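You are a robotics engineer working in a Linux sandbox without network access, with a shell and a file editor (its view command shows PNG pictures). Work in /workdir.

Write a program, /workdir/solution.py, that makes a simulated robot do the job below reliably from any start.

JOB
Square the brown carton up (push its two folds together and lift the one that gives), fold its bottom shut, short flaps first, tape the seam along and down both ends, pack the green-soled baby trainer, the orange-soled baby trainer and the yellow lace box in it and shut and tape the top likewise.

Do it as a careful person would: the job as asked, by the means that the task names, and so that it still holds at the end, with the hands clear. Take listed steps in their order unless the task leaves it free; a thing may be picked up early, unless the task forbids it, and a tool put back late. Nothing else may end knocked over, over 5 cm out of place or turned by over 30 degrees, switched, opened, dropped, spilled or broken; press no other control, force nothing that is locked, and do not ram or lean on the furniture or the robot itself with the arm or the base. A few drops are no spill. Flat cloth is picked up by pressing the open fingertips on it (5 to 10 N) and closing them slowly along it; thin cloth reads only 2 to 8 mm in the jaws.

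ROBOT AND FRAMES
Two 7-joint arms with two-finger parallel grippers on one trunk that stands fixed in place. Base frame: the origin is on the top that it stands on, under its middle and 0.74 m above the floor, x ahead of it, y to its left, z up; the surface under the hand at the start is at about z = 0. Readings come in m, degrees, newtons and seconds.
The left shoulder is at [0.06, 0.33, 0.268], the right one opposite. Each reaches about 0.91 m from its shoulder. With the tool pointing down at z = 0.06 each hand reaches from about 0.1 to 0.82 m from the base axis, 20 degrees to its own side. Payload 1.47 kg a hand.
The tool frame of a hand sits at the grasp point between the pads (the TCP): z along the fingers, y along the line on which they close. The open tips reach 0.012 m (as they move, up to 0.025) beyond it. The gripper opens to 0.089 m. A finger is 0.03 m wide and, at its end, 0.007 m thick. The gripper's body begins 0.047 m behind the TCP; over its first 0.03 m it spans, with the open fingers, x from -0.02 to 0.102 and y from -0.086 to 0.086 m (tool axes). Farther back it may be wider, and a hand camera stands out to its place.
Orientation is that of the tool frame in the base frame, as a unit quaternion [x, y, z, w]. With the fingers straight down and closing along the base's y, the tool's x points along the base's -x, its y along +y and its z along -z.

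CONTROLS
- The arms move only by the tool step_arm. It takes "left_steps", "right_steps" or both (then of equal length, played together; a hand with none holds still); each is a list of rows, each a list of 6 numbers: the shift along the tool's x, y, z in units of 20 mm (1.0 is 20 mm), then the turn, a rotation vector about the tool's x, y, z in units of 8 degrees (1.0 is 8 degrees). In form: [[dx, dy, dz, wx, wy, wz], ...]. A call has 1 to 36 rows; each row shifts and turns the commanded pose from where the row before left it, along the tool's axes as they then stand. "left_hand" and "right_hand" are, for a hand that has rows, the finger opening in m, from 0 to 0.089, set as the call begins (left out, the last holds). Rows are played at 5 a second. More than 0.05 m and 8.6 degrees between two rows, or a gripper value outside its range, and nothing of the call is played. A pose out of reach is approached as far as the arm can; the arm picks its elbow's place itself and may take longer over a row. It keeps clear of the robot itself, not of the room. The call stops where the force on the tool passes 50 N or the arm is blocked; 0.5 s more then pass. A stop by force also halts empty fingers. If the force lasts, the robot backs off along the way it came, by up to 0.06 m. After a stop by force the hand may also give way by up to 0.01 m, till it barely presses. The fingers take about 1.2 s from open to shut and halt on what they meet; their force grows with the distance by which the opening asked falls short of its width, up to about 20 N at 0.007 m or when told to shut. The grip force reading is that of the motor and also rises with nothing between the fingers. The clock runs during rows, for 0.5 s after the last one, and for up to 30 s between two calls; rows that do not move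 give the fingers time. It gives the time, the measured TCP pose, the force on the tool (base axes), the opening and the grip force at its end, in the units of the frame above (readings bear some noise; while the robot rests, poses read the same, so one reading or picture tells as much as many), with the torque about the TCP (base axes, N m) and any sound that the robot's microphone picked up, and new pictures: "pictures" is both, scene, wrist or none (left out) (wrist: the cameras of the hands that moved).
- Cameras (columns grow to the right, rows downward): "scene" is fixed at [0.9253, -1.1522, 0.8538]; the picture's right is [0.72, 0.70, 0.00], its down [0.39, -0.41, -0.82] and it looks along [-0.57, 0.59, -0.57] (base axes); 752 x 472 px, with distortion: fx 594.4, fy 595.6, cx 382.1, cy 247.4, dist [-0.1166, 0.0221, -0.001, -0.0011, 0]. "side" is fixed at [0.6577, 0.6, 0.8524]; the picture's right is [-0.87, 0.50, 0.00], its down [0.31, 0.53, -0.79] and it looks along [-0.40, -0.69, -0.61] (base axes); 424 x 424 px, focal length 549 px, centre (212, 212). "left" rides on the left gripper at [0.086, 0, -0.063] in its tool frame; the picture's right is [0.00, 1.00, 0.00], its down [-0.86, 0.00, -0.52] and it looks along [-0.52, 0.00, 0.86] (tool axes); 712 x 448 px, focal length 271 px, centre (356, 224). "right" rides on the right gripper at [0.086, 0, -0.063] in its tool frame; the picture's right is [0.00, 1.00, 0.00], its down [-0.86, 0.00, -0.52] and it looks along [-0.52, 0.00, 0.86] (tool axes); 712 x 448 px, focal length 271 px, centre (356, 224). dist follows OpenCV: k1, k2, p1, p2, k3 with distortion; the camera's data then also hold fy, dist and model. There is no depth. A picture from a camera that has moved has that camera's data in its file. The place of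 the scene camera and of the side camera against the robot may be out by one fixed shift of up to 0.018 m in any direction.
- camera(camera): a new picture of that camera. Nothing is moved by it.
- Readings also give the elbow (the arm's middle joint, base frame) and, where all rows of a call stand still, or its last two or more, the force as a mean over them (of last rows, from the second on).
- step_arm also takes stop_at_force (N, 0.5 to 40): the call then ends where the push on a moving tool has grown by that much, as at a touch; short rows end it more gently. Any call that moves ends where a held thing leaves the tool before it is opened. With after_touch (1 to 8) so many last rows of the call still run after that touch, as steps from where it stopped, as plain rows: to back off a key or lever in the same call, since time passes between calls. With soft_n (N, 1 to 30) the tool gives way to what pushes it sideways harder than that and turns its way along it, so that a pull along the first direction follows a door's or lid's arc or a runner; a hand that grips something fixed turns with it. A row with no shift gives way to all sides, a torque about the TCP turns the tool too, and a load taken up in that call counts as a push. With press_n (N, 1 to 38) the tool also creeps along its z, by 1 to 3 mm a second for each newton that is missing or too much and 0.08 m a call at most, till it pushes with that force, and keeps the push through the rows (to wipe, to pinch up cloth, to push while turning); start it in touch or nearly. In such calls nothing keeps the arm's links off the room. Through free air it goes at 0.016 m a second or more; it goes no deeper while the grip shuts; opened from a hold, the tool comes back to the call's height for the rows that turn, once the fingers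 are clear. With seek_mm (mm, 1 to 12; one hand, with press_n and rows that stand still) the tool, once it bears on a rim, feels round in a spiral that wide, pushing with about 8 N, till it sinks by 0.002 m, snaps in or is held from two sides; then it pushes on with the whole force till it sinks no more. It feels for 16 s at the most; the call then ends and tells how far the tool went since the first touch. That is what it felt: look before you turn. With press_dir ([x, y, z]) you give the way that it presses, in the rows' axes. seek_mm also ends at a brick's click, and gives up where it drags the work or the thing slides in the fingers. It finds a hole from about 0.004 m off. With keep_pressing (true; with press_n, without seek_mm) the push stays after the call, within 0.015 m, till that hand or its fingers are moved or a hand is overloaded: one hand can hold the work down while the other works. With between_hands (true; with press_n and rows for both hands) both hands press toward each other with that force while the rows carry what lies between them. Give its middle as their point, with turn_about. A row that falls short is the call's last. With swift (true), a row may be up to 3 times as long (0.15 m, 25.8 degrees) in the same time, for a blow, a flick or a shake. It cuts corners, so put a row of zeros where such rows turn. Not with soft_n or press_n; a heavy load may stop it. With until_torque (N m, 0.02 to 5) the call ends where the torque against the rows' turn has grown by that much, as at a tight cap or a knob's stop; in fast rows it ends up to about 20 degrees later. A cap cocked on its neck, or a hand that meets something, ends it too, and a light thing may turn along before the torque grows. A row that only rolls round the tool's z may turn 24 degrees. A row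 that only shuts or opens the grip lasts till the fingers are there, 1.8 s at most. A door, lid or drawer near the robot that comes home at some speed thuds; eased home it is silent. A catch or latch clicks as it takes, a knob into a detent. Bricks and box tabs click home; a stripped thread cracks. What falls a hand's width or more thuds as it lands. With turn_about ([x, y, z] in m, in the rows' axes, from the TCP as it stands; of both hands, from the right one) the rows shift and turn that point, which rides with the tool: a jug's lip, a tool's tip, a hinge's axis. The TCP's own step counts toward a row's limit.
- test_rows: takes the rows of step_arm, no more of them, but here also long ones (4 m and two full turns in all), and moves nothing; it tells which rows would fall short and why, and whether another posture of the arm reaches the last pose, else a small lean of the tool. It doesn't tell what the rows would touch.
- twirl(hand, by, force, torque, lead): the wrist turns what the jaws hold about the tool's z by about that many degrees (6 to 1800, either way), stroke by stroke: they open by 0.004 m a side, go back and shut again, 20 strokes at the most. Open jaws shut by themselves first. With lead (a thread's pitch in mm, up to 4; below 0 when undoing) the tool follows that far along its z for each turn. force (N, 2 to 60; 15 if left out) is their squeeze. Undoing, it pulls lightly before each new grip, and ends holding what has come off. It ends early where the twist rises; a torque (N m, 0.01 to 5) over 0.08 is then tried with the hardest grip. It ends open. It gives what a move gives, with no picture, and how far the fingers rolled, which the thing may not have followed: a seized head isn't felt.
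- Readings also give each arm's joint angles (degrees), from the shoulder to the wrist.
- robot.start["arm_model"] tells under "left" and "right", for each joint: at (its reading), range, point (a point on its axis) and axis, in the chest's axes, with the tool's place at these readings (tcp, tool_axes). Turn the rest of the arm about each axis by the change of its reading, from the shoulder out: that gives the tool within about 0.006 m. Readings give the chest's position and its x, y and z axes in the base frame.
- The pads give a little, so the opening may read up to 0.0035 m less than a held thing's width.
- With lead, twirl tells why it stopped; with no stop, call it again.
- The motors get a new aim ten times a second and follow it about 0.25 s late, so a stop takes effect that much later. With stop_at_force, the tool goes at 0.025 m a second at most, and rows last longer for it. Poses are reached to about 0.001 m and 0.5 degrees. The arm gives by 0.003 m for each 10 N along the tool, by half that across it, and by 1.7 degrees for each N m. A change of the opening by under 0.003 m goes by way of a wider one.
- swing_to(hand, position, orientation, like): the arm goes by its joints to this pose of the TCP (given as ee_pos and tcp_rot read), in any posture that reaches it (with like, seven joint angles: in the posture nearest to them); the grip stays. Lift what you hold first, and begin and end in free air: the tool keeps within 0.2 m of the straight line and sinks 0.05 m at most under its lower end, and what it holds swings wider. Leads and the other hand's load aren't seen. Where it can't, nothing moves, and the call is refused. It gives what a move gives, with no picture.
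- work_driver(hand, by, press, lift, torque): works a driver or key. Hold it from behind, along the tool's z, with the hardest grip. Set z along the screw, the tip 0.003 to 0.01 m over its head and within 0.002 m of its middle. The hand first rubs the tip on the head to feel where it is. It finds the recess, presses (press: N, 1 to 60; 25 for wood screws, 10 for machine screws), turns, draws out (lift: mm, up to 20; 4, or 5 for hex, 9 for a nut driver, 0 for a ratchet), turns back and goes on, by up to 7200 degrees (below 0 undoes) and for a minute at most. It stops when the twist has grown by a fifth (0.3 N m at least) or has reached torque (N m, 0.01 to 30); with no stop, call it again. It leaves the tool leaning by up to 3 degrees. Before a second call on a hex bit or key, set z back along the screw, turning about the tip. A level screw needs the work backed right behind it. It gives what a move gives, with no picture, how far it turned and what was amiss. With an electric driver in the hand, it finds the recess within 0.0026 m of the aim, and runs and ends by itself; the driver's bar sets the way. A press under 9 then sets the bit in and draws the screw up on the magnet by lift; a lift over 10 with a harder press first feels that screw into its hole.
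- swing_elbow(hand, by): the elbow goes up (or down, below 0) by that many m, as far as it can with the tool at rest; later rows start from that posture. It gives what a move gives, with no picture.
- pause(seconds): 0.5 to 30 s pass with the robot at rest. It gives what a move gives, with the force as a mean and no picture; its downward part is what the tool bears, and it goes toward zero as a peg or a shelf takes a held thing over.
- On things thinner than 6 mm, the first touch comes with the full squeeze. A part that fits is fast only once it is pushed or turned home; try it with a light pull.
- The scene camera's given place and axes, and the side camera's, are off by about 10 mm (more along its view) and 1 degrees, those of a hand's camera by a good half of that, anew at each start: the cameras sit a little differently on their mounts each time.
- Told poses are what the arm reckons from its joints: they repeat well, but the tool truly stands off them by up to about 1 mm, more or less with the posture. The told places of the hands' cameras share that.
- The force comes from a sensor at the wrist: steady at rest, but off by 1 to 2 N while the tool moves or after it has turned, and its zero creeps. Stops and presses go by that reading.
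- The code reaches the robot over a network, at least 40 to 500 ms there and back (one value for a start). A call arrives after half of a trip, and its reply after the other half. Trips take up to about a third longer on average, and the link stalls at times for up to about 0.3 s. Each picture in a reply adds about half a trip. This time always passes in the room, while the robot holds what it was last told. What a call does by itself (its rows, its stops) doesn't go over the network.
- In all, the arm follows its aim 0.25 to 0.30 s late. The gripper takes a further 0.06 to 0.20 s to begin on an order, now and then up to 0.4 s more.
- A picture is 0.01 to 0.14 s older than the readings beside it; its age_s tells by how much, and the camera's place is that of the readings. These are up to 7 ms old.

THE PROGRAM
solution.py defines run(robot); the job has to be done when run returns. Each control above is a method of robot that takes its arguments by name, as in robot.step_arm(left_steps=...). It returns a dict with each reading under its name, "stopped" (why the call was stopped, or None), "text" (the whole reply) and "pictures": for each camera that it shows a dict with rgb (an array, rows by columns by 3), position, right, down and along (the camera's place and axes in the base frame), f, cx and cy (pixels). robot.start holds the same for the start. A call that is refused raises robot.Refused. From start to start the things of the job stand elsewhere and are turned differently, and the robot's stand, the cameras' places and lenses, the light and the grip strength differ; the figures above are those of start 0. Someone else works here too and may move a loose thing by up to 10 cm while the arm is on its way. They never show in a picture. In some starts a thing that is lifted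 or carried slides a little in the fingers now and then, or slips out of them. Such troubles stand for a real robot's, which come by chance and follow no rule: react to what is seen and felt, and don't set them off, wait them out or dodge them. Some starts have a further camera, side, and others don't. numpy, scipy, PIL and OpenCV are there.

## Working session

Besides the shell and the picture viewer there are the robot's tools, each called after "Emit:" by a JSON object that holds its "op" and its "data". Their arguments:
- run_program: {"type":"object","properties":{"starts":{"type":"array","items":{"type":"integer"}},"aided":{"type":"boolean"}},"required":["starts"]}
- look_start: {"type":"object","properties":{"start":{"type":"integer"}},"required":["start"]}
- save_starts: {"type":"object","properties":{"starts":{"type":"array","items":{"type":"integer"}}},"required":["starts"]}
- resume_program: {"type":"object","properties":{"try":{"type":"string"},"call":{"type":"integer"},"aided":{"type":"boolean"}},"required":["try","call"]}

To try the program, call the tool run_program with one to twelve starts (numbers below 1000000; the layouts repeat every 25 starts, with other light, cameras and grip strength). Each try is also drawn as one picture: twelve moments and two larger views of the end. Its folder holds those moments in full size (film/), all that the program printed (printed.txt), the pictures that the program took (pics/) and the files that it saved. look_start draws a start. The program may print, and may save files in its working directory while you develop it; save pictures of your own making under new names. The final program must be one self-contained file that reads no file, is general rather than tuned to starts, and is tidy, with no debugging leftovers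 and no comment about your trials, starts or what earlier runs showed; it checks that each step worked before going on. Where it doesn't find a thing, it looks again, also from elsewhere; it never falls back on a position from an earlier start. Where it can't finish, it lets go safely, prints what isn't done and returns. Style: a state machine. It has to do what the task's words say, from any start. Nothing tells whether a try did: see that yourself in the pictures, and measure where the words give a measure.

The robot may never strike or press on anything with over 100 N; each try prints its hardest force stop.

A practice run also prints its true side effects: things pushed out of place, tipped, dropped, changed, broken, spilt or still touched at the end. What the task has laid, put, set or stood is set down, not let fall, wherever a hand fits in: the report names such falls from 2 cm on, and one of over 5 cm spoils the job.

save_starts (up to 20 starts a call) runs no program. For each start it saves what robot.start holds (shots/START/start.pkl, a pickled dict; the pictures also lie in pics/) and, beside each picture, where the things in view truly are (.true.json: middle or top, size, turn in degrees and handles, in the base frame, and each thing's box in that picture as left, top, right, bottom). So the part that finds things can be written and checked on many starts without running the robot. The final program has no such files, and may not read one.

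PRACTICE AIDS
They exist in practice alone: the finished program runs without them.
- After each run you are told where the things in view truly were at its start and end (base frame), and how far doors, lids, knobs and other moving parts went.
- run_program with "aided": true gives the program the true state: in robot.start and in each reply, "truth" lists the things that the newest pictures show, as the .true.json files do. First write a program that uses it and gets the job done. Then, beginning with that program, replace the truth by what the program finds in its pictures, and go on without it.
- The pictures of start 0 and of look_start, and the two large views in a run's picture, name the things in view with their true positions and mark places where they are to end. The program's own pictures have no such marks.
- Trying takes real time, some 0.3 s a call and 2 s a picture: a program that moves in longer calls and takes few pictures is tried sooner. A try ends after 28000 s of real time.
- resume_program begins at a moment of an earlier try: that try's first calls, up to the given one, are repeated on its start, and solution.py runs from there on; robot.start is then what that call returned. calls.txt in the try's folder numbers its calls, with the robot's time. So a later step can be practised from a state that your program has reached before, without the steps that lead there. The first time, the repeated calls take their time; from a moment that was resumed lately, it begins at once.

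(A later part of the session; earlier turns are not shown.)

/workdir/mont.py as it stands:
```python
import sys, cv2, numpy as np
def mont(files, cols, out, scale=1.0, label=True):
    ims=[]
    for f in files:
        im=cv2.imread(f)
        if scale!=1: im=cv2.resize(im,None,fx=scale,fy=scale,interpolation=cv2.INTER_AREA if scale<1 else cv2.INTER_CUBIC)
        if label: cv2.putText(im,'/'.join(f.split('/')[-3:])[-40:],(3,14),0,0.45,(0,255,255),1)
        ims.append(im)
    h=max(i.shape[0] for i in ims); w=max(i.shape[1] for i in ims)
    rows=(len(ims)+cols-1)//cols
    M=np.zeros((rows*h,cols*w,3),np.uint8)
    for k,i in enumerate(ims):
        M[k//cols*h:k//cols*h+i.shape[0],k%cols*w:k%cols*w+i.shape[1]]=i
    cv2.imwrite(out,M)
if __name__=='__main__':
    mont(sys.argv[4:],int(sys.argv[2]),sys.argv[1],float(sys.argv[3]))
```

View /workdir/tmp/m.png

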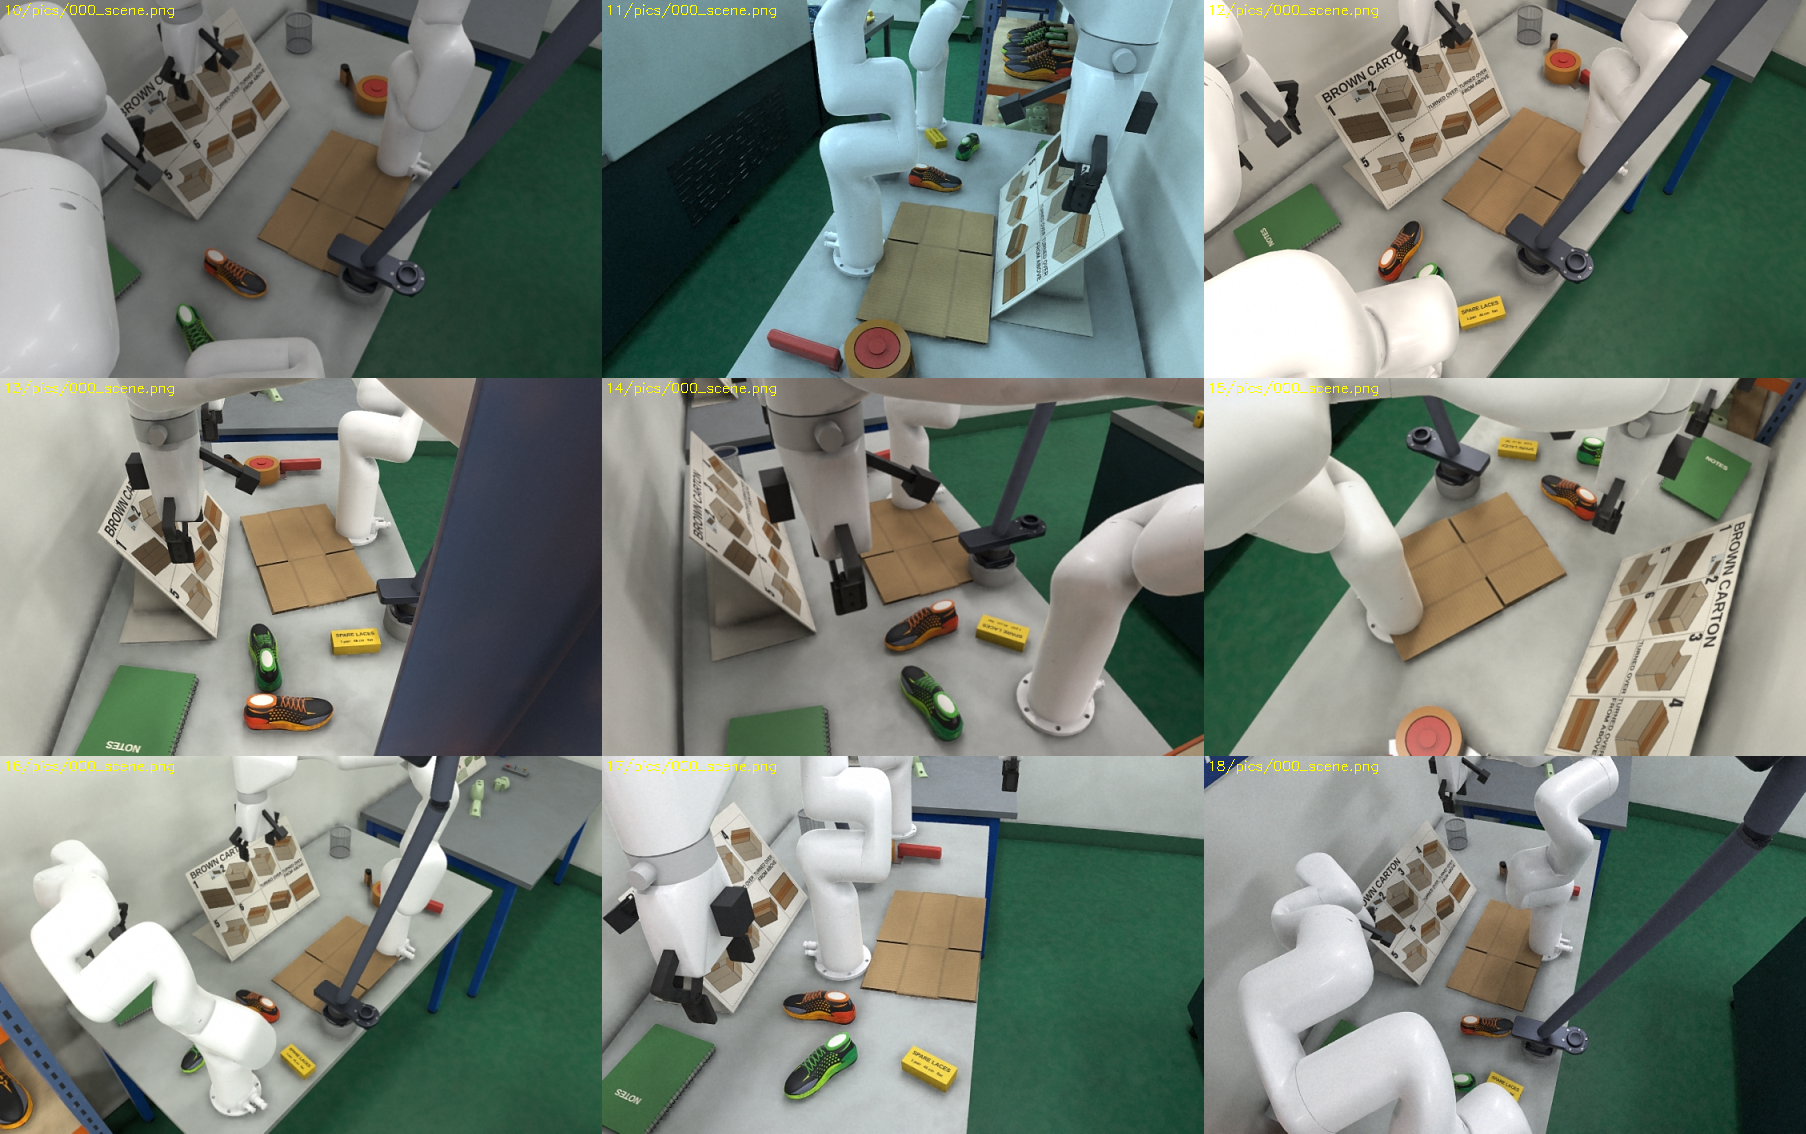

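View /workdir/tmp/m2.png

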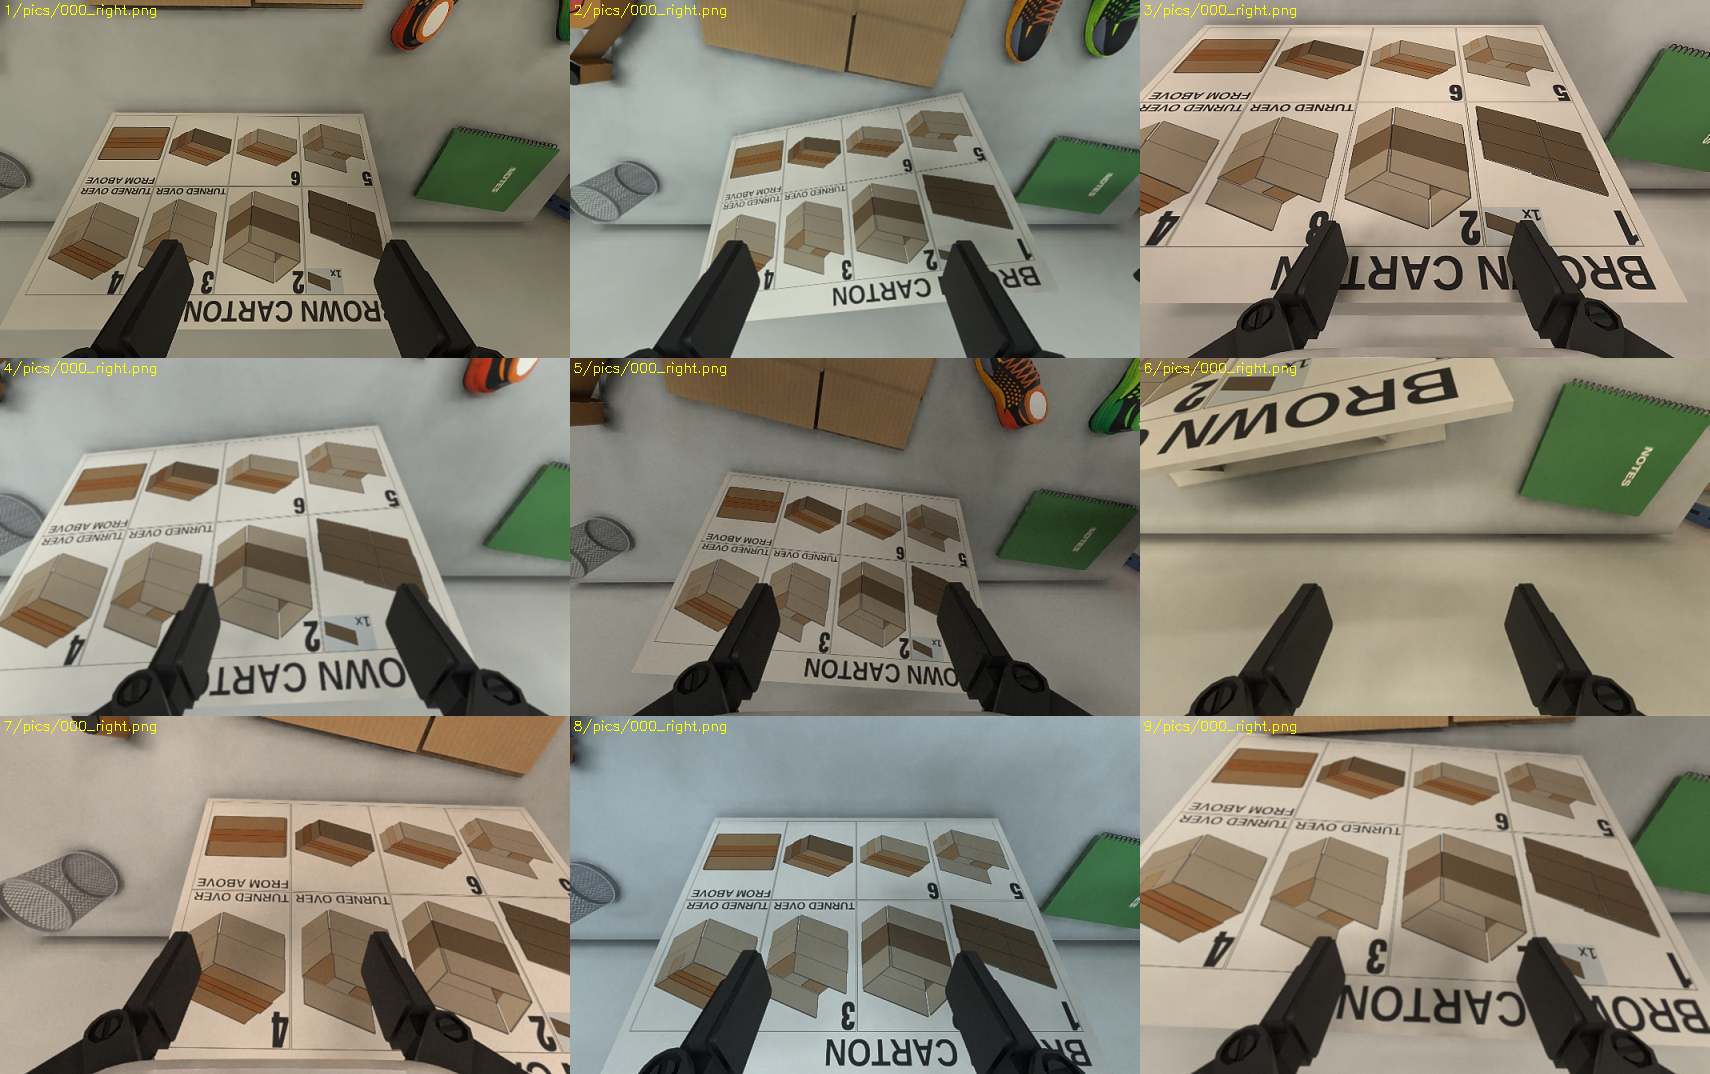

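```bash
cd /workdir && python3 - <<'E'
import json,glob,pickle,numpy as np,cv2
for s in range(30):
    th={}
    for f in glob.glob(f'shots/{s}/pics/*.true.json'):
        for t in json.load(open(f))['things']: th[t['name']]=t
    st=pickle.load(open(f'shots/{s}/start.pkl','rb'))
    o=f'{s:2d} '
    for n in ['brown carton','green-soled baby trainer','orange-soled baby trainer','yellow lace box','red tape gun','leaflet','notebook']:
        t=th.get(n)
        o+= (f"{n[:3]} {t['centre'][0]:.2f},{t['centre'][1]:.2f},{t['yaw']:.0f}" if t else '').ljust(21)
    print(o, np.round(st['pictures']['scene']['position'],2))
names=set()
for f in glob.glob('shots/*/pics/*.true.json'):
    for t in json.load(open(f))['things']: names.add(t['name'])
print(names)
th={}
for f in glob.glob(f'shots/1/pics/*.true.json'):
    for t in json.load(open(f))['things']: th[t['name']]=t
for t in th.values():
    if 'carton' in t['name']: print(t)
im=cv2.imread('shots/9/pics/000_right.png')
cv2.imwrite('tmp/a.png',cv2.resize(im[::-1,::-1],None,fx=2,fy=2,interpolation=cv2.INTER_CUBIC))
E
```

```text
 0 bro 0.22,-0.28,102   gre -0.01,-0.64,52   ora 0.21,-0.50,-66   yel 0.25,-0.60,-8                                              not -0.20,-0.69,170   [ 0.93 -1.15  0.85]
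 1 bro 0.13,-0.10,-90   gre 0.22,0.29,122    ora 0.23,0.10,63     yel 0.10,0.08,-81                         lea 0.48,-0.17,-90   not 0.50,0.29,-10     [-0.3   0.53  0.7 ]
 2 bro 0.19,-0.12,-101  gre 0.21,0.19,-75    ora 0.21,0.08,-89    yel 0.02,0.21,4                           lea 0.46,-0.18,-79   not 0.50,0.29,-10     [-0.58  0.45  0.9 ]
 3                      gre 0.18,0.23,-94    ora 0.15,0.10,-170   yel 0.02,0.17,8                           lea 0.48,-0.17,-90   not 0.50,0.29,-10     [ 0.41 -0.67  0.67]
 4 bro 0.15,-0.10,-99   gre 0.19,0.16,-84    ora 0.25,0.07,84     yel 0.02,0.22,48                          lea 0.48,-0.26,-85   not 0.50,0.29,-10     [-0.19  0.4   0.81]
 5 bro 0.20,-0.12,-103  gre 0.25,0.28,72     ora 0.24,0.09,127    yel 0.05,0.12,153                         lea 0.50,-0.15,-97   not 0.50,0.29,-10     [ 0.45 -0.59  0.75]
 6                      gre 0.17,0.30,4      ora 0.18,0.15,-120   yel 0.04,0.22,-134                        lea 0.42,-0.16,-81   not 0.50,0.29,-10     [-0.08  0.02  0.76]
 7 bro 0.23,-0.11,-100  gre 0.21,0.31,-106   ora 0.25,0.12,115    yel 0.07,0.17,0      red 0.16,-0.54,29    lea 0.49,-0.22,-91   not 0.50,0.29,-10     [-0.09  0.47  0.83]
 8 bro 0.13,-0.14,-90   gre 0.27,0.22,112    ora 0.14,0.18,8      yel 0.05,0.16,-70                         lea 0.48,-0.22,-90   not 0.50,0.24,-10     [-0.39  0.43  0.6 ]
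 9 bro 0.24,-0.06,-88   gre 0.22,0.29,-66    ora 0.25,0.15,67     yel 0.06,0.14,-124                        lea 0.47,-0.14,-93   not 0.50,0.29,-10     [-0.    0.55  0.76]
10 bro 0.13,-0.10,-90   gre 0.22,0.26,62     ora 0.23,0.12,87     yel 0.06,0.22,-113                        lea 0.48,-0.17,-90   not 0.50,0.29,-10     [-0.1   0.4   0.86]
11 bro 0.22,-0.23,-87   gre 0.22,0.19,-11    ora 0.16,-0.03,-89   yel 0.11,0.21,-54    red 0.14,-0.57,-1    lea 0.44,-0.21,-88   not 0.50,0.20,-10     [ 0.31 -0.85  0.61]
12 bro 0.17,-0.11,-85   gre 0.15,0.22,-4     ora 0.25,0.16,-164   yel 0.02,0.16,-124                        lea 0.43,-0.11,-95   not 0.50,0.29,-10     [-0.19  0.36  0.83]
13 bro 0.18,-0.18,-77   gre 0.29,0.07,-172   ora 0.25,0.19,89     yel 0.12,0.05,-179   red 0.26,-0.64,3     lea 0.48,-0.19,-90   not 0.50,0.20,-10     [0.26 0.55 0.65]
14 bro 0.13,-0.10,-90   gre 0.25,0.26,-171   ora 0.21,0.11,-86    yel 0.07,0.17,-46                         lea 0.48,-0.17,-90   not 0.50,0.29,-10     [0.42 0.64 0.64]
15 bro 0.15,-0.13,-122  gre 0.28,0.22,-73    ora 0.24,0.07,75     yel 0.08,0.15,-162                        lea 0.51,-0.22,-88   not 0.50,0.29,-10     [ 0.4  -0.54  0.83]
16 bro 0.13,-0.10,-90   gre 0.21,0.31,2      ora 0.21,0.11,-86    yel -0.00,0.17,175                        lea 0.48,-0.17,-90   not 0.50,0.29,-10     [-0.45  0.62  1.06]
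17 bro 0.24,-0.30,89    gre 0.10,-0.62,142   ora 0.06,-0.48,88    yel 0.29,-0.59,-23                                             not -0.20,-0.69,170   [ 0.34 -1.04  0.68]
18 bro 0.18,-0.20,-95   gre 0.20,0.16,-74    ora 0.15,-0.01,103   yel 0.06,0.13,169    red 0.14,-0.56,-2    lea 0.46,-0.30,-96   not 0.50,0.20,-10     [-0.02  0.31  0.89]
19 bro 0.13,-0.10,-90   gre 0.24,0.27,-18    ora 0.26,0.07,71     yel 0.10,0.19,2                           lea 0.48,-0.17,-90   not 0.50,0.29,-10     [-0.29  0.53  0.72]
20 bro 0.13,-0.10,-90   gre 0.18,0.23,141    ora 0.21,0.11,-86    yel 0.00,0.18,-150                        lea 0.48,-0.17,-90   not 0.50,0.29,-10     [-0.34  0.45  0.72]
21 bro 0.13,-0.10,-90   gre 0.18,0.25,25     ora 0.24,0.10,112    yel 0.06,0.22,109                         lea 0.48,-0.17,-90   not 0.50,0.29,-10     [0.45 0.41 0.91]
22 bro 0.15,-0.13,-94   gre 0.17,0.21,-85    ora 0.16,0.11,-85    yel -0.00,0.21,-99                        lea 0.50,-0.09,-87   not 0.50,0.29,-10     [-0.18  0.31  0.83]
23 bro 0.13,-0.10,-90   gre 0.27,0.22,146    ora 0.23,0.08,65     yel 0.00,0.14,175                         lea 0.48,-0.17,-90   not 0.50,0.29,-10     [-0.21  0.34  0.84]
24 bro 0.13,-0.14,-90   gre 0.20,0.21,-169   ora 0.21,0.06,-86    yel 0.03,0.12,-2                          lea 0.48,-0.22,-90   not 0.50,0.24,-10     [-0.49  0.54  0.98]
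25 bro 0.22,-0.28,102   gre -0.01,-0.64,52   ora 0.21,-0.50,-66   yel 0.25,-0.60,-8                                              not -0.20,-0.69,170   [ 0.5  -0.92  0.84]
26 bro 0.13,-0.10,-90   gre 0.22,0.29,122    ora 0.23,0.10,63     yel 0.10,0.08,-81                         lea 0.48,-0.17,-90   not 0.50,0.29,-10     [-0.33  0.51  1.16]
27 bro 0.19,-0.12,-101                       ora 0.21,0.08,-89    yel 0.02,0.21,4                           lea 0.46,-0.18,-79   not 0.50,0.29,-10     [-0.23  0.38  0.73]
28 bro 0.13,-0.10,-90   gre 0.18,0.23,-94    ora 0.15,0.10,-170   yel 0.02,0.17,8                           lea 0.48,-0.17,-90   not 0.50,0.29,-10     [-0.24  0.45  0.74]
29 bro 0.15,-0.10,-99   gre 0.19,0.16,-84    ora 0.25,0.07,84     yel 0.02,0.22,48                          lea 0.48,-0.26,-85   not 0.50,0.29,-10     [-0.39  0.38  0.69]
{'brown carton', 'brown carton right wall', 'brown carton front bottom flap', 'brown carton back wall', 'red tape gun', 'brown carton right bottom flap', 'notebook', 'brown carton front top flap', 'brown carton left wall', 'brown carton back top flap', 'green-soled baby trainer', 'brown carton inside', 'brown carton back bottom flap', 'brown carton right top flap', 'brown carton left top flap', 'orange-soled baby trainer', 'pen pot', 'leaflet', 'brown carton left bottom flap', 'yellow lace box'}
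{'name': 'brown carton', 'centre': [0.126, -0.095, 0.002], 'size': [0.22, 0.091, 0.004], 'yaw': -90.0, 'tilt': 0, 'foot_top_z': [0.0, 0.004]}
{'name': 'brown carton inside', 'top': [0.086, -0.095, 0.079], 'size': [0.208, 0.138], 'yaw': -90.0}
{'name': 'brown carton left top flap', 'centre': [0.206, -0.06, 0.008], 'handles': [[0.236, -0.06, 0.008]], 'moves': 'turns', 'axis': [0.0, 1.0, -0.03], 'pivot': [0.168, -0.06, 0.008], 'now': 0.0, 'shut_open': [90.0, 0.0]}
{'name': 'brown carton front top flap', 'centre': [0.21, -0.095, 0.002], 'handles': [[0.24, -0.095, 0.002]], 'moves': 'turns', 'axis': [0.0, -1.0, 0.0], 'pivot': [0.172, -0.095, 0.002], 'now': 0.0, 'shut_open': [90.0, 0.0]}
{'name': 'brown carton back top flap', 'centre': [0.21, -0.245, 0.011], 'handles': [[0.24, -0.245, 0.011]], 'moves': 'turns', 'axis': [0.0, 1.0, 0.0], 'pivot': [0.172, -0.245, 0.011], 'now': 0.0, 'shut_open': [90.0, 0.0]}
{'name': 'brown carton left wall', 'centre': [0.126, -0.06, 0.008], 'moves': 'turns', 'axis': [-1.0, 0.0, 0.0], 'pivot': [0.126, -0.135, 0.009], 'now': 2.0, 'shut_open': [90.0, 0.0]}
{'name': 'brown carton back wall', 'centre': [0.126, -0.245, 0.011], 'moves': 'turns', 'axis': [-1.0, 0.0, 0.0], 'pivot': [0.126, -0.355, 0.009], 'now': 178.0, 'shut_open': [90.0, 0.0]}
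```

View /workdir/tmp/a.png

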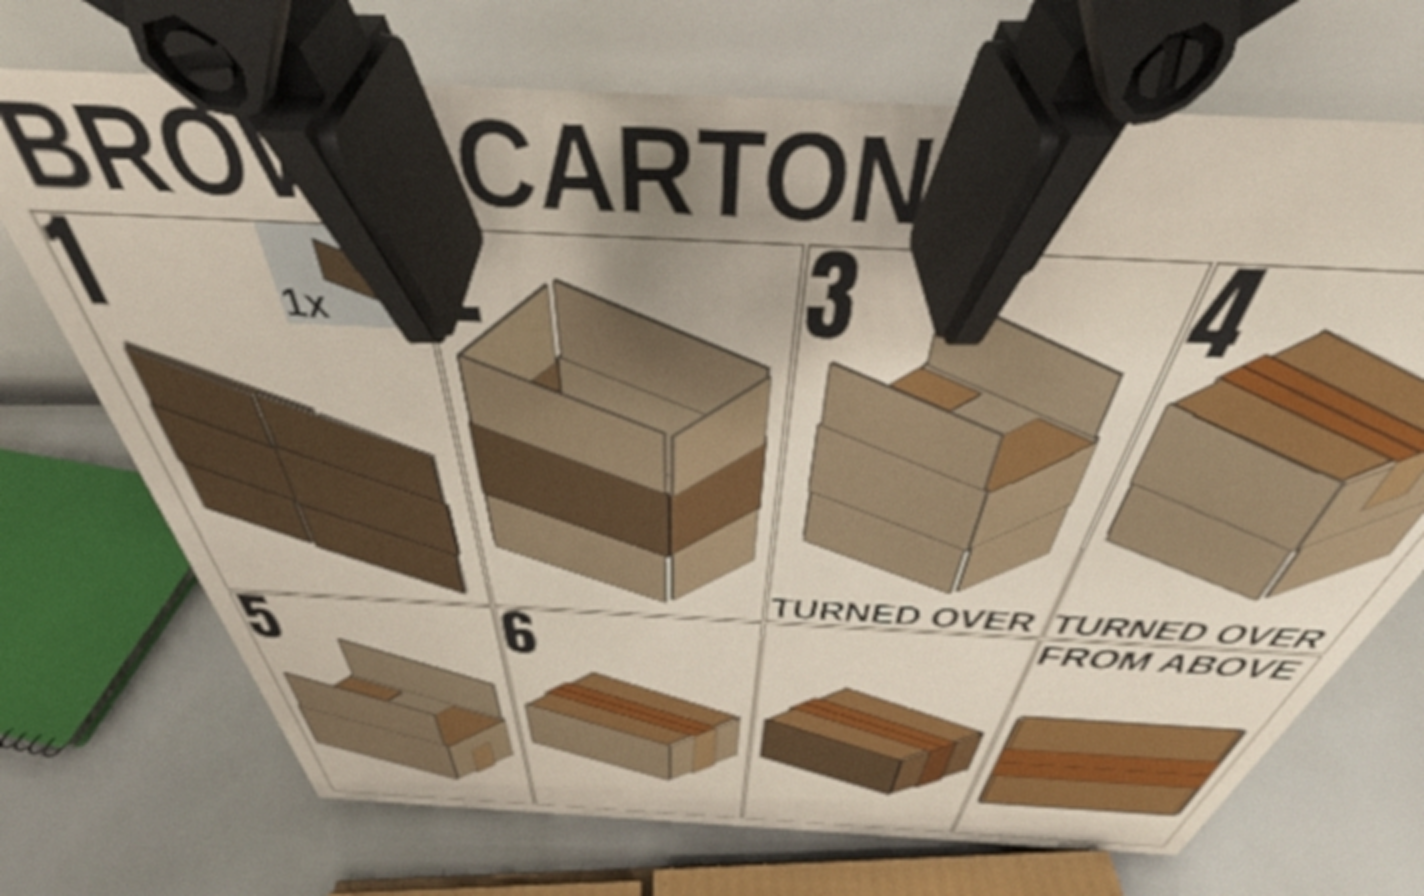

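```bash
cd /workdir && python3 -c "
import pkgutil
print([m.name for m in pkgutil.iter_modules() if 'site-packages' in str(m.module_finder)])
import numpy, scipy, cv2; print(numpy.__version__, scipy.__version__, cv2.__version__)"; which gcc g++ cc; mkdir -p dev && cat > dev/xlib.py <<'E'
import json, pickle, time
import numpy as np
import cv2
from scipy.spatial.transform import Rotation as Rot
np.set_printoptions(precision=4, suppress=True, linewidth=200)
A = np.array
def unit(v):
    v = A(v, float); return v / np.linalg.norm(v)
def pose(p=(0, 0, 0), R=None):
    T = np.eye(4); T[:3, 3] = p
    if R is not None: T[:3, :3] = R
    return T
def rot(axis, deg):
    if isinstance(axis, str): axis = np.eye(3)['xyz'.index(axis)]
    return Rot.from_rotvec(unit(axis) * np.radians(deg)).as_matrix()
def axes(z, x):
    z = unit(z); x = A(x, float); x = unit(x - z * (x @ z))
    return np.column_stack([x, np.cross(z, x), z])
def down(cam_deg):
    return axes([0, 0, -1], [np.cos(np.radians(cam_deg)), np.sin(np.radians(cam_deg)), 0])
def about(point, axis, deg):
    R = rot(axis, deg); p = A(point, float)
    return pose(p - R @ p, R)
inv = np.linalg.inv
def gap(a, b):
    return np.linalg.norm(a[:3, 3] - b[:3, 3]), np.degrees(Rot.from_matrix(a[:3, :3].T @ b[:3, :3]).magnitude())
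def blend(a, b, s):
    w = Rot.from_matrix(a[:3, :3].T @ b[:3, :3]).as_rotvec()
    return pose(a[:3, 3] * (1 - s) + b[:3, 3] * s, a[:3, :3] @ Rot.from_rotvec(w * s).as_matrix())
CAM = pose([0.086, 0, -0.063], np.column_stack([[0, 1, 0], unit([-0.8557, 0, -0.5175]), unit([-0.5175, 0, 0.8557])]))
def look_pose(eye, target, up):
    z = unit(A(target, float) - A(eye, float)); d = -A(up, float); d = unit(d - z * (d @ z))
    return pose(eye, np.column_stack([np.cross(d, z), d, z])) @ inv(CAM)
class Kin:
    def __init__(s, m, chest):
        s.q0 = A(m['at']); s.pt = A(m['point']) + chest; s.ax = A([unit(a) for a in m['axis']])
        s.lim = A(m['range'])
        U, _, V = np.linalg.svd(A(m['tool_axes']).T)
        s.T0 = pose(A(m['tcp']) + chest, U @ V)
        s.K = A([[[0, -a[2], a[1]], [a[2], 0, -a[0]], [-a[1], a[0], 0]] for a in s.ax]); s.KK = s.K @ s.K
    def fk(s, q):
        d = np.radians(A(q) - s.q0); R = np.eye(3); p = np.zeros(3); pts = np.empty((7, 3)); axs = np.empty((7, 3))
        Rs = np.eye(3) + np.sin(d)[:, None, None] * s.K + (1 - np.cos(d))[:, None, None] * s.KK
        for i in range(7):
            pts[i] = R @ s.pt[i] + p; axs[i] = R @ s.ax[i]
            R = R @ Rs[i]; p = pts[i] - R @ s.pt[i]
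        return pose(p, R) @ s.T0, pts, axs
    def ik(s, T, q, it=60):
        q = A(q, float)
        for _ in range(it):
            C, pts, axs = s.fk(q)
            e = np.r_[T[:3, 3] - C[:3, 3], 0.3 * Rot.from_matrix(T[:3, :3] @ C[:3, :3].T).as_rotvec()]
            if np.linalg.norm(e) < 3e-4: return q, True
            J = np.vstack([np.cross(axs, C[:3, 3] - pts).T, 0.3 * axs.T])
            for k in range(2):
                dq = np.degrees(J.T @ np.linalg.solve(J @ J.T + 1e-4 * np.eye(6), e))
                bad = ((q <= s.lim[:, 0] + 1) & (dq < 0)) | ((q >= s.lim[:, 1] - 1) & (dq > 0))
                if not bad.any(): break
                J[:, bad] = 0
            q = np.clip(q + dq * min(1, 20 / (np.abs(dq).max() + 1e-9)), s.lim[:, 0] + 1, s.lim[:, 1] - 1)
        return q, False
class Rig:
    def __init__(s, robot):
        s.r = robot; s.last = robot.start; s.n = 0; s.truth = {}
        s.note(robot.start)
    def note(s, rep):
        if 'left_ee_pos' in rep: s.last = rep
        for t in rep.get('truth', []) or []: s.truth[t['name']] = t
        return rep
    def at(s, h):
        return pose(s.last[h + '_ee_pos'], Rot.from_quat(s.last[h + '_tcp_rot']).as_matrix())
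    def q(s, h): return A(s.last[h + '_joint angles'])
    def F(s, h): return A(s.last[h + '_ft_force'])
    def show(s, tag, hs=('left', 'right')):
        L = s.last
        extra = [l for l in L['text'].split('\n') if not l.startswith(('left_', 'right_', 'chest', 'time'))]
        print(f"[{s.n}] {tag} t={L['time']}", *[f"| {h[0]} p={A(L[h+'_ee_pos'])} F={L[h+'_ft_force']} M={L[h+'_torque']} w={L[h+'_width']} g={L[h+'_finger_force']}" for h in hs], 'STOP:' + str(L['stopped']) if L['stopped'] else '', ' / '.join(extra)[:300])
    def rows(s, cur, path):
        out = []
        for T in path:
            D = inv(cur) @ T
            out.append([float(v) for v in np.r_[D[:3, 3] / 0.02, np.degrees(Rot.from_matrix(D[:3, :3]).as_rotvec()) / 8]])
            cur = T
        return out
    def move(s, left=None, right=None, step=0.03, turn=7.5, lw=None, rw=None, hold=0, tag='', **kw):
        way = {h: ([w] if isinstance(w, np.ndarray) and w.ndim == 2 else list(w)) for h, w in (('left', left), ('right', right)) if w is not None}
        cur = {h: s.at(h) for h in way}; path = {h: [] for h in way}
        for i in range(max(len(w) for w in way.values())):
            nxt = {h: w[min(i, len(w) - 1)] for h, w in way.items()}
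            n = max(1, *[int(np.ceil(max(gap(cur[h], nxt[h])[0] / step, gap(cur[h], nxt[h])[1] / turn))) for h in way])
            for h in way: path[h] += [blend(cur[h], nxt[h], (k + 1) / n) for k in range(n)]
            cur = nxt
        for h in way: path[h] += [path[h][-1]] * hold
        N = len(next(iter(path.values())))
        for i in range(0, N, 36):
            a = dict(kw)
            if i + 36 < N: a.pop('pictures', None)
            for h in way: a[h + '_steps'] = s.rows(s.at(h), path[h][i:i + 36])
            if lw is not None: a['left_hand'] = lw
            if rw is not None: a['right_hand'] = rw
            rep = s.note(s.r.step_arm(**a)); s.n += 1
            s.show(tag, way)
            if rep['stopped']: break
        return rep
    def go(s, h, w, width=None, **kw):
        return s.move(**{h: w, h[0] + 'w': width}, **kw)
    def grip(s, h, w, **kw):
        return s.go(h, s.at(h), w, tag='grip', **kw)
    def shift(s, h, d, **kw):
        return s.go(h, pose(d) @ s.at(h), **kw)
    def swing(s, h, T, like=None):
        a = dict(hand=h, position=[float(v) for v in T[:3, 3]], orientation=[float(v) for v in Rot.from_matrix(T[:3, :3]).as_quat()])
        if like is not None: a['like'] = [float(v) for v in like]
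        rep = s.note(s.r.swing_to(**a)); s.n += 1; s.show('swing', [h]); return rep
    def cam(s, c):
        rep = s.note(s.r.camera(camera=c)); s.n += 1
        return rep['pictures'][c]
    def state(s, cams=('scene',)):
        s.truth = {}
        for c in cams: s.cam(c)
        o = []
        for n, t in s.truth.items():
            if 'now' in t: o.append(f"{''.join(w[0] for w in n.split()[2:])}={t['now']:.0f}")
        print('   TRUTH', *sorted(o), *[f"| {n[:9]} {t.get('centre', t.get('top'))} y{t['yaw']} t{t.get('tilt')}" for n, t in s.truth.items() if n in ('brown carton', 'red tape gun', 'brown carton inside')])
E
cat > dev/e1.py <<'E'
def run(robot):
    import os
    print(os.getcwd(), [m for m in dir(robot) if not m.startswith('_')])
    g = Rig(robot)
    t0 = time.time()
    rep = g.go('right', pose([0.36, -0.45, 0.33], down(180)), pictures='wrist')
    print(rep['text']); print(rep.keys()); print(time.time() - t0)
    g.go('right', pose([0.30, -0.58, 0.25], down(180)), pictures='wrist')
    print(g.truth.get('red tape gun'), g.q('right'))
    t = g.truth['red tape gun']; G = pose(t['centre'], rot('z', t['yaw']))
    P = lambda *p: (G @ np.r_[p, 1])[:3]
    for eye, tgt in [((0, 0, 0.24), (0, 0, 0)), ((0.1, 0, 0.19), (0.1, 0, 0)), ((0.1, -0.1, 0.17), (0.1, 0, 0)), ((0.2, -0.05, 0.17), (0.1, 0, 0)), ((0.14, 0.1, 0.17), (0.12, 0, 0))]:
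        T = look_pose(P(*eye), P(*tgt), [-1, 0, 0])
        print(T[:3, 3])
        g.go('right', T, pictures='wrist'); print(g.q('right'))
    print(time.time() - t0)
    print(robot.test_rows(right_steps=[[0, 0, -20, 0, 0, 0], [0, -30, 0, 0, 0, 0]]))
    print(robot.test_rows(right_steps=[[0, 0, -2, 0, 0, 0]]))
E
cat > mk <<'E'
#!/bin/bash
cd /workdir; cat dev/xlib.py $(for a in "$@"; do echo dev/$a.py; done) > solution.py; python3 -m py_compile solution.py
E
chmod +x mk; ./mk e1
```

```text
['OpenGL', 'PIL', 'absl', 'etils', 'fsspec', 'glfw', 'importlib_resources', 'mujoco', 'numpy', 'scipy', 'typing_extensions', 'zipp']
2.3.5 1.16.1 4.12.0which: no gcc in (/usr/local/sbin:/usr/local/bin:/usr/sbin:/usr/bin:/sbin:/bin)
which: no g++ in (/usr/local/sbin:/usr/local/bin:/usr/sbin:/usr/bin:/sbin:/bin)
which: no cc in (/usr/local/sbin:/usr/local/bin:/usr/sbin:/usr/bin:/sbin:/bin)
```

Emit:
{"op": "run_program", "data": {"starts": [9], "aided": true}}

```text
start 9: the program ran to its end; ended at 17 s after 9 calls; force stops 0; side effects: none; picture: runs/003_start9/film.png
truly, at the start (base frame, m): brown carton middle [0.239, -0.058, 0.002], turned -88.0 degrees; green-soled baby trainer middle [0.224, 0.294, 0.029], turned -66.0 degrees; brown carton inside top [0.199, -0.059, 0.079], turned -88.0 degrees; orange-soled baby trainer middle [0.247, 0.154, 0.029], turned 67.0 degrees; yellow lace box middle [0.06, 0.138, 0.013], turned -124.0 degrees; leaflet middle [0.474, -0.144, 0.133], turned -93.0 degrees; notebook middle [0.501, 0.295, 0.007], turned -10.0 degrees; brown carton back top flap middle [0.327, -0.206, 0.011], turned to 0.0 degrees (shut 90.0, open 0.0); brown carton front top flap middle [0.322, -0.056, 0.002], turned to 0.0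 degrees (shut 90.0, open 0.0); brown carton left top flap middle [0.318, -0.021, 0.008], turned to 0.0 degrees (shut 90.0, open 0.0); brown carton right top flap middle [0.324, -0.241, 0.004], turned to -0.0 degrees (shut 90.0, open 0.0); brown carton back wall middle [0.243, -0.208, 0.011], turned to 178.0 degrees (shut 90.0, open 0.0); brown carton left wall middle [0.238, -0.023, 0.008], turned to 2.0 degrees (shut 90.0, open 0.0); brown carton right wall middle [0.244, -0.243, 0.004], turned to 2.0 degrees (shut 90.0, open 0.0); brown carton back bottom flap middle [0.159, -0.21, 0.011], turned to 0.0 degrees (shut 90.0, open 0.0); brown carton front bottom flap middle [0.155, -0.061, 0.002], turned to 0.0 degrees (shut 90.0, open 0.0)
truly, at the end (base frame, m): brown carton middle [0.237, -0.057, 0.002], turned -89.0 degrees; green-soled baby trainer middle [0.224, 0.294, 0.029], turned -66.0 degrees; brown carton inside top [0.198, -0.058, 0.079], turned -89.0 degrees; orange-soled baby trainer middle [0.247, 0.154, 0.029], turned 67.0 degrees; yellow lace box middle [0.06, 0.138, 0.013], turned -124.0 degrees; red tape gun middle [0.241, -0.545, 0.029], turned 13.0 degrees; pen pot middle [0.501, -0.635, 0.049], turned -90.0 degrees; brown carton right top flap middle [0.321, -0.241, 0.004], turned to -0.0 degrees (shut 90.0, open 0.0); notebook middle [0.501, 0.295, 0.007], turned -10.0 degrees; brown carton back top flap middle [0.324, -0.205, 0.011], turned to -0.0 degrees (shut 90.0, open 0.0); brown carton right wall middle [0.241, -0.242, 0.004], turned to 2.0 degrees (shut 90.0, open 0.0); brown carton back wall middle [0.24, -0.207, 0.011], turned to 178.0 degrees (shut 90.0, open 0.0); brown carton right bottom flap middle [0.161, -0.243, 0.004],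 turned to -0.0 degrees (shut 90.0, open 0.0); leaflet middle [0.468, -0.12, 0.133], turned -93.0 degrees; brown carton back bottom flap middle [0.156, -0.208, 0.011], turned to 0.0 degrees (shut 90.0, open 0.0); brown carton front top flap middle [0.321, -0.056, 0.002], turned to 0.0 degrees (shut 90.0, open 0.0)
truly, parts that move: brown carton back top flap turns from 90 (shut) to 0 (open) degrees: 0 at the start, 0 to 0 on the way, -0 at the end; brown carton front top flap turns from 90 (shut) to 0 (open) degrees: 0 at the start, 0 to 0 on the way, 0 at the end; brown carton left top flap turns from 90 (shut) to 0 (open) degrees: 0 at the start, 0 to 0 on the way, 0 at the end; brown carton right top flap turns from 90 (shut) to 0 (open) degrees: -0 at the start, -0 to -0 on the way, -0 at the end; brown carton back wall turns from 90 (shut) to 0 (open) degrees: 178 at the start, 178 to 178 on the way, 178 at the end; brown carton left wall turns from 90 (shut) to 0 (open) degrees: 2 at the start, 2 to 2 on the way, 2 at the end; brown carton right wall turns from 90 (shut) to 0 (open) degrees: 2 at the start, 2 to 2 on the way, 2 at the end; brown carton back bottom flap turns from 90 (shut) to 0 (open) degrees: 0 at the start, 0 to 0 on the way, 0 at the end
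top': [0.198, -0.058, 0.079], 'size': [0.208, 0.138], 'yaw': -89.0}, {'name': 'orange-soled baby trainer', 'centre': [0.247, 0.154, 0.029], 'size': [0.053, 0.148, 0.058], 'yaw': 67.0, 'tilt': 0, 'foot_top_z': [0.0, 0.058]}, {'name': 'yellow lace box', 'centre': [0.06, 0.138, 0.013], 'size': [0.09, 0.04, 0.026], 'yaw': -124.0, 'tilt': 0, 'foot_top_z': [0.0, 0.026]}, {'name': 'red tape gun', 'centre': [0.241, -0.545, 0.029], 'size': [0.307, 0.125, 0.058], 'yaw': 13.0, 'tilt': 0, 'foot_top_z': [0.0, 0.058], 'handles': [[0.154, -0.583, 0.029]]}, {'name': 'pen pot', 'centre': [0.501, -0.635, 0.049], 'size': [0.08, 0.08, 0.098], 'yaw': -90.0, 'tilt': 0, 'foot_top_z': [0.0, 0.098]}, {'name': 'brown carton right top flap', 'centre': [0.321, -0.241, 0.004], 'handles': [[0.35, -0.24, 0.004]], 'moves': 'turns', 'axis': [0.02, -1.0, 0.03], 'pivot': [0.282, -0.241, 0.004], 'now': -0.0, 'shut_open': [90.0, 0.0]}, {'name': 'notebook', 'centre': [0.501, 0.295, 0.007], 'size': [0.155, 0.21, 0.013], 'yaw': -10.0, 'tilt': 0, 'foot_top_z': [0.0, 0.013]}, {'name': 'brown carton back top flap', 'centre': [0.324, -0.205, 0.011], 'handles': [[0.354, -0.205, 0.011]], 'moves': 'turns', 'axis': [-0.02, 1.0, 0.0], 'pivot': [0.286, -0.206, 0.011], 'now': -0.0, 'shut_open': [90.0, 0.0]}, {'name': 'brown carton right wall', 'centre': [0.241, -0.242, 0.004], 'moves': 'turns', 'axis': [-1.0, -0.02, 0.0], 'pivot': [0.239, -0.167, 0.004], 'now': 2.0, 'shut_open': [90.0, 0.0]}, {'name': 'brown carton back wall', 'centre': [0.24, -0.207, 0.011], 'moves': 'turns', 'axis': [-1.0, -0.02, 0.0], 'pivot': [0.242, -0.317, 0.009], 'now': 178.0, 'shut_open': [90.0, 0.0]}, {'name': 'brown carton right bottom flap', 'centre': [0.161, -0.243, 0.004], 'handles': [[0.131, -0.22, 0.004]], 'moves': 'turns', 'axis': [-0.02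, 1.0, -0.03], 'pivot': [0.199, -0.243, 0.004], 'now': -0.0, 'shut_open': [90.0, 0.0]}, {'name': 'leaflet', 'centre': [0.468, -0.12, 0.133], 'size': [0.42, 0.193, 0.265], 'yaw': -93.0, 'tilt': 0, 'foot_top_z': [0.0, 0.265]}, {'name': 'brown carton back bottom flap', 'centre': [0.156, -0.208, 0.011], 'handles': [[0.127, -0.245, 0.011]], 'moves': 'turns', 'axis': [0.02, -1.0, 0.0], 'pivot': [0.194, -0.208, 0.011], 'now': 0.0, 'shut_open': [90.0, 0.0]}, {'name': 'brown carton front top flap', 'centre': [0.321, -0.056, 0.002], 'handles': [[0.351, -0.055, 0.002]], 'moves': 'turns', 'axis': [0.02, -1.0, 0.0], 'pivot': [0.283, -0.056, 0.002], 'now': 0.0, 'shut_open': [90.0, 0.0]}], 'pictures': {}}
```

```bash
cd /workdir && ls runs/003_start9 runs/003_start9/*/ && cut -c1-420 runs/003_start9/printed.txt; cat runs/003_start9/calls.txt | cut -c1-200; python3 mont.py tmp/m.png 2 1.3 $(ls runs/003_start9/pics/*right.png | tail -6)
```

```text
runs/003_start9:
calls.txt
film
film.png
pics
printed.txt
solution.py

runs/003_start9/film/:
00_0s.png
01_0s.png
02_5s.png
03_5s.png
04_5s.png
05_11s.png
06_11s.png
07_16s.png
08_16s.png
09_16s.png
10_17s.png
11_17s.png

runs/003_start9/pics/:
000_left.json
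000_left.png
000_right.json
000_right.png
000_scene.json
000_scene.png
000_side.json
000_side.png
001_right.json
001_right.png
002_right.json
002_right.png
004_right.json
004_right.png
005_right.json
005_right.png
006_right.json
006_right.png
008_right.json
008_right.png
009_right.json
009_right.png
/workdir/runs/003_start9 ['Refused', 'start']
[1]  t=3.2 | r p=[ 0.3591 -0.4497  0.3293] F=[-0.3, 0.1, -0.7] M=[-0.02, -0.04, 0.0] w=0.0887 g=0.1  right joints allow a turn about the tool's z of: [360.0, -50.0]
time: 3.2
left_ee_pos: [0.4387, 0.3053, 0.2801]
left_tcp_rot: [-0.001, 1.0, 0.0, 0.001]
left_ft_force: [-0.2, 0.2, -0.2]
left_torque: [-0.03, -0.03, 0.0]
left_width: 0.0887
left_finger_force: 0.0
left_joint angles: [71.7, -37.1, -53.3, 125.9, -29.5, 79.8, -149.6]
left_elbow: [0.0519, 0.4867, 0.521]
right_ee_pos: [0.3591, -0.4497, 0.3293]
right_tcp_rot: [-0.001, 1.0, 0.002, 0.001]
right_ft_force: [-0.3, 0.1, -0.7]
right_torque: [-0.02, -0.04, 0.0]
right_width: 0.0887
right_finger_force: 0.1
right_joint angles: [34.0, -42.9, -38.0, 127.1, -24.6, 89.0, -175.6]
right_elbow: [-0.062, -0.451, 0.5111]
right joints allow a turn about the tool's z of: [360.0, -50.0]
chest position: [0.0, -0.0001, 0.268]
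chest axes: [[1.0, 0.0, 0.0], [0.0, 1.0, 0.0], [0.0, 0.0, 1.0]]
dict_keys(['stopped', 'text', 'time', 'left_ee_pos', 'left_tcp_rot', 'left_ft_force', 'left_torque', 'left_width', 'left_finger_force', 'left_joint angles', 'left_elbow', 'right_ee_pos', 'right_tcp_rot', 'right_ft_force', 'right_torque', 'right_width', 'right_finger_force', 'right_joint angles', 'right_elbow', "right joints allow a turn about the tool's z of", 'chest position', 'chest axes', 'truth', 'pictures'])
1.9074029922485352
[2]  t=5.5 | r p=[ 0.2998 -0.5803  0.252 ] F=[-0.4, 0.2, 0.1] M=[-0.03, -0.05, 0.0] w=0.0887 g=0.1  right joints allow a turn about the tool's z of: [360.0, -10.0]
{'name': 'red tape gun', 'centre': [0.241, -0.545, 0.029], 'size': [0.307, 0.125, 0.058], 'yaw': 13.0, 'tilt': 0, 'foot_top_z': [0.0, 0.058], 'handles': [[0.154, -0.583, 0.029]]} [  43.8  -72.5  -55.8  131.5  -53.9  101.9 -175.5]
[ 0.282  -0.545   0.1706]
[3]  t=7.4 | r p=[ 0.2817 -0.545   0.1709] F=[-0.2, 0.0, 0.2] M=[-0.01, -0.04, 0.01] w=0.0887 g=0.0  right joints allow a turn about the tool's z of: [360.0, -30.0]
[  61.9  -55.   -76.6  127.9  -48.6  109.  -169. ]
[ 0.3794 -0.5225  0.1206]
[4]  t=9.2 | r p=[ 0.3798 -0.5213  0.1202] F=[-0.1, 0.2, 0.0] M=[-0.03, -0.01, 0.02] w=0.0887 g=0.2  right joints allow a turn about the tool's z of: [360.0, -20.0]
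[  87.3  -56.1  -93.6  115.   -50.8  103.4 -163.7]
[ 0.3904 -0.569   0.1101]
[5]  t=11.2 | r p=[ 0.3902 -0.5696  0.1102] F=[-0.5, 0.0, 0.0] M=[-0.02, -0.05, 0.0] w=0.0887 g=0.0  right joints allow a turn about the tool's z of: [360.0, 0.0]
[  95.8  -89.9  -82.8   84.   -57.9  133.9 -175.1]
[ 0.4292 -0.5327  0.0951]
[6]  t=13.8 | r p=[ 0.3985 -0.5493  0.1037] F=[0.0, 0.1, 0.0] M=[0.0, 0.02, 0.03] w=0.0887 g=0.0 STOP:stopped in row 5 (right hand): the arm was blocked (hand on something outside); the commanded pose is now the measured one right joints allow a turn about the tool's z of: [360.0, -10.0] / the right wrist leant on something, up to 38 N / hardest press of base, trunk or arm so far: 31 N / stops so far: 1 / stopped in 
[ 107.9  -85.6  -90.6   78.6  -58.9  140.3 -168.3]
[ 0.3974 -0.4664  0.1151]
[7]  t=16.4 | r p=[ 0.3975 -0.4661  0.1156] F=[0.2, -0.1, 0.1] M=[0.03, 0.03, -0.03] w=0.0887 g=0.0  right joints allow a turn about the tool's z of: [320.0, -50.0] / hardest press of base, trunk or arm so far: 31 N / stops so far: 1
[ 105.8  -72.4  -86.5  119.1  -70.7  126.8 -126.2]
10.767504692077637
{'stopped': None, 'text': 'right hand would fall short: row 1, 2 (row 1: joint 1 at its end (1 is at the shoulder); short by 0.084 m and 0.0 degrees; no clear posture reaches the last pose from here)', 'right hand would fall short': 'row 1, 2 (row 1: joint 1 at its end (1 is at the shoulder); short by 0.084 m and 0.0 degrees; no clear posture reaches the last pose from here)', 'truth': [{'name': 'brown carton', 'cent
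{'stopped': None, 'text': 'every row is in reach', 'every row is in reach': '', 'truth': [{'name': 'brown carton', 'centre': [0.237, -0.057, 0.002], 'size': [0.22, 0.091, 0.004], 'yaw': -89.0, 'tilt': 0, 'foot_top_z': [0.0, 0.004]}, {'name': 'green-soled baby trainer', 'centre': [0.224, 0.294, 0.029], 'size': [0.053, 0.148, 0.058], 'yaw': -66.0, 'tilt': 0, 'foot_top_z': [0.0, 0.058]}, {'name': 'brown carton inside', 
1 3.2 s step_arm
2 5.5 s step_arm
3 7.4 s step_arm
4 9.2 s step_arm
5 11.2 s step_arm
6 13.8 s step_arm
7 16.4 s step_arm
8 16.8 s test_rows
9 17.1 s test_rows
```

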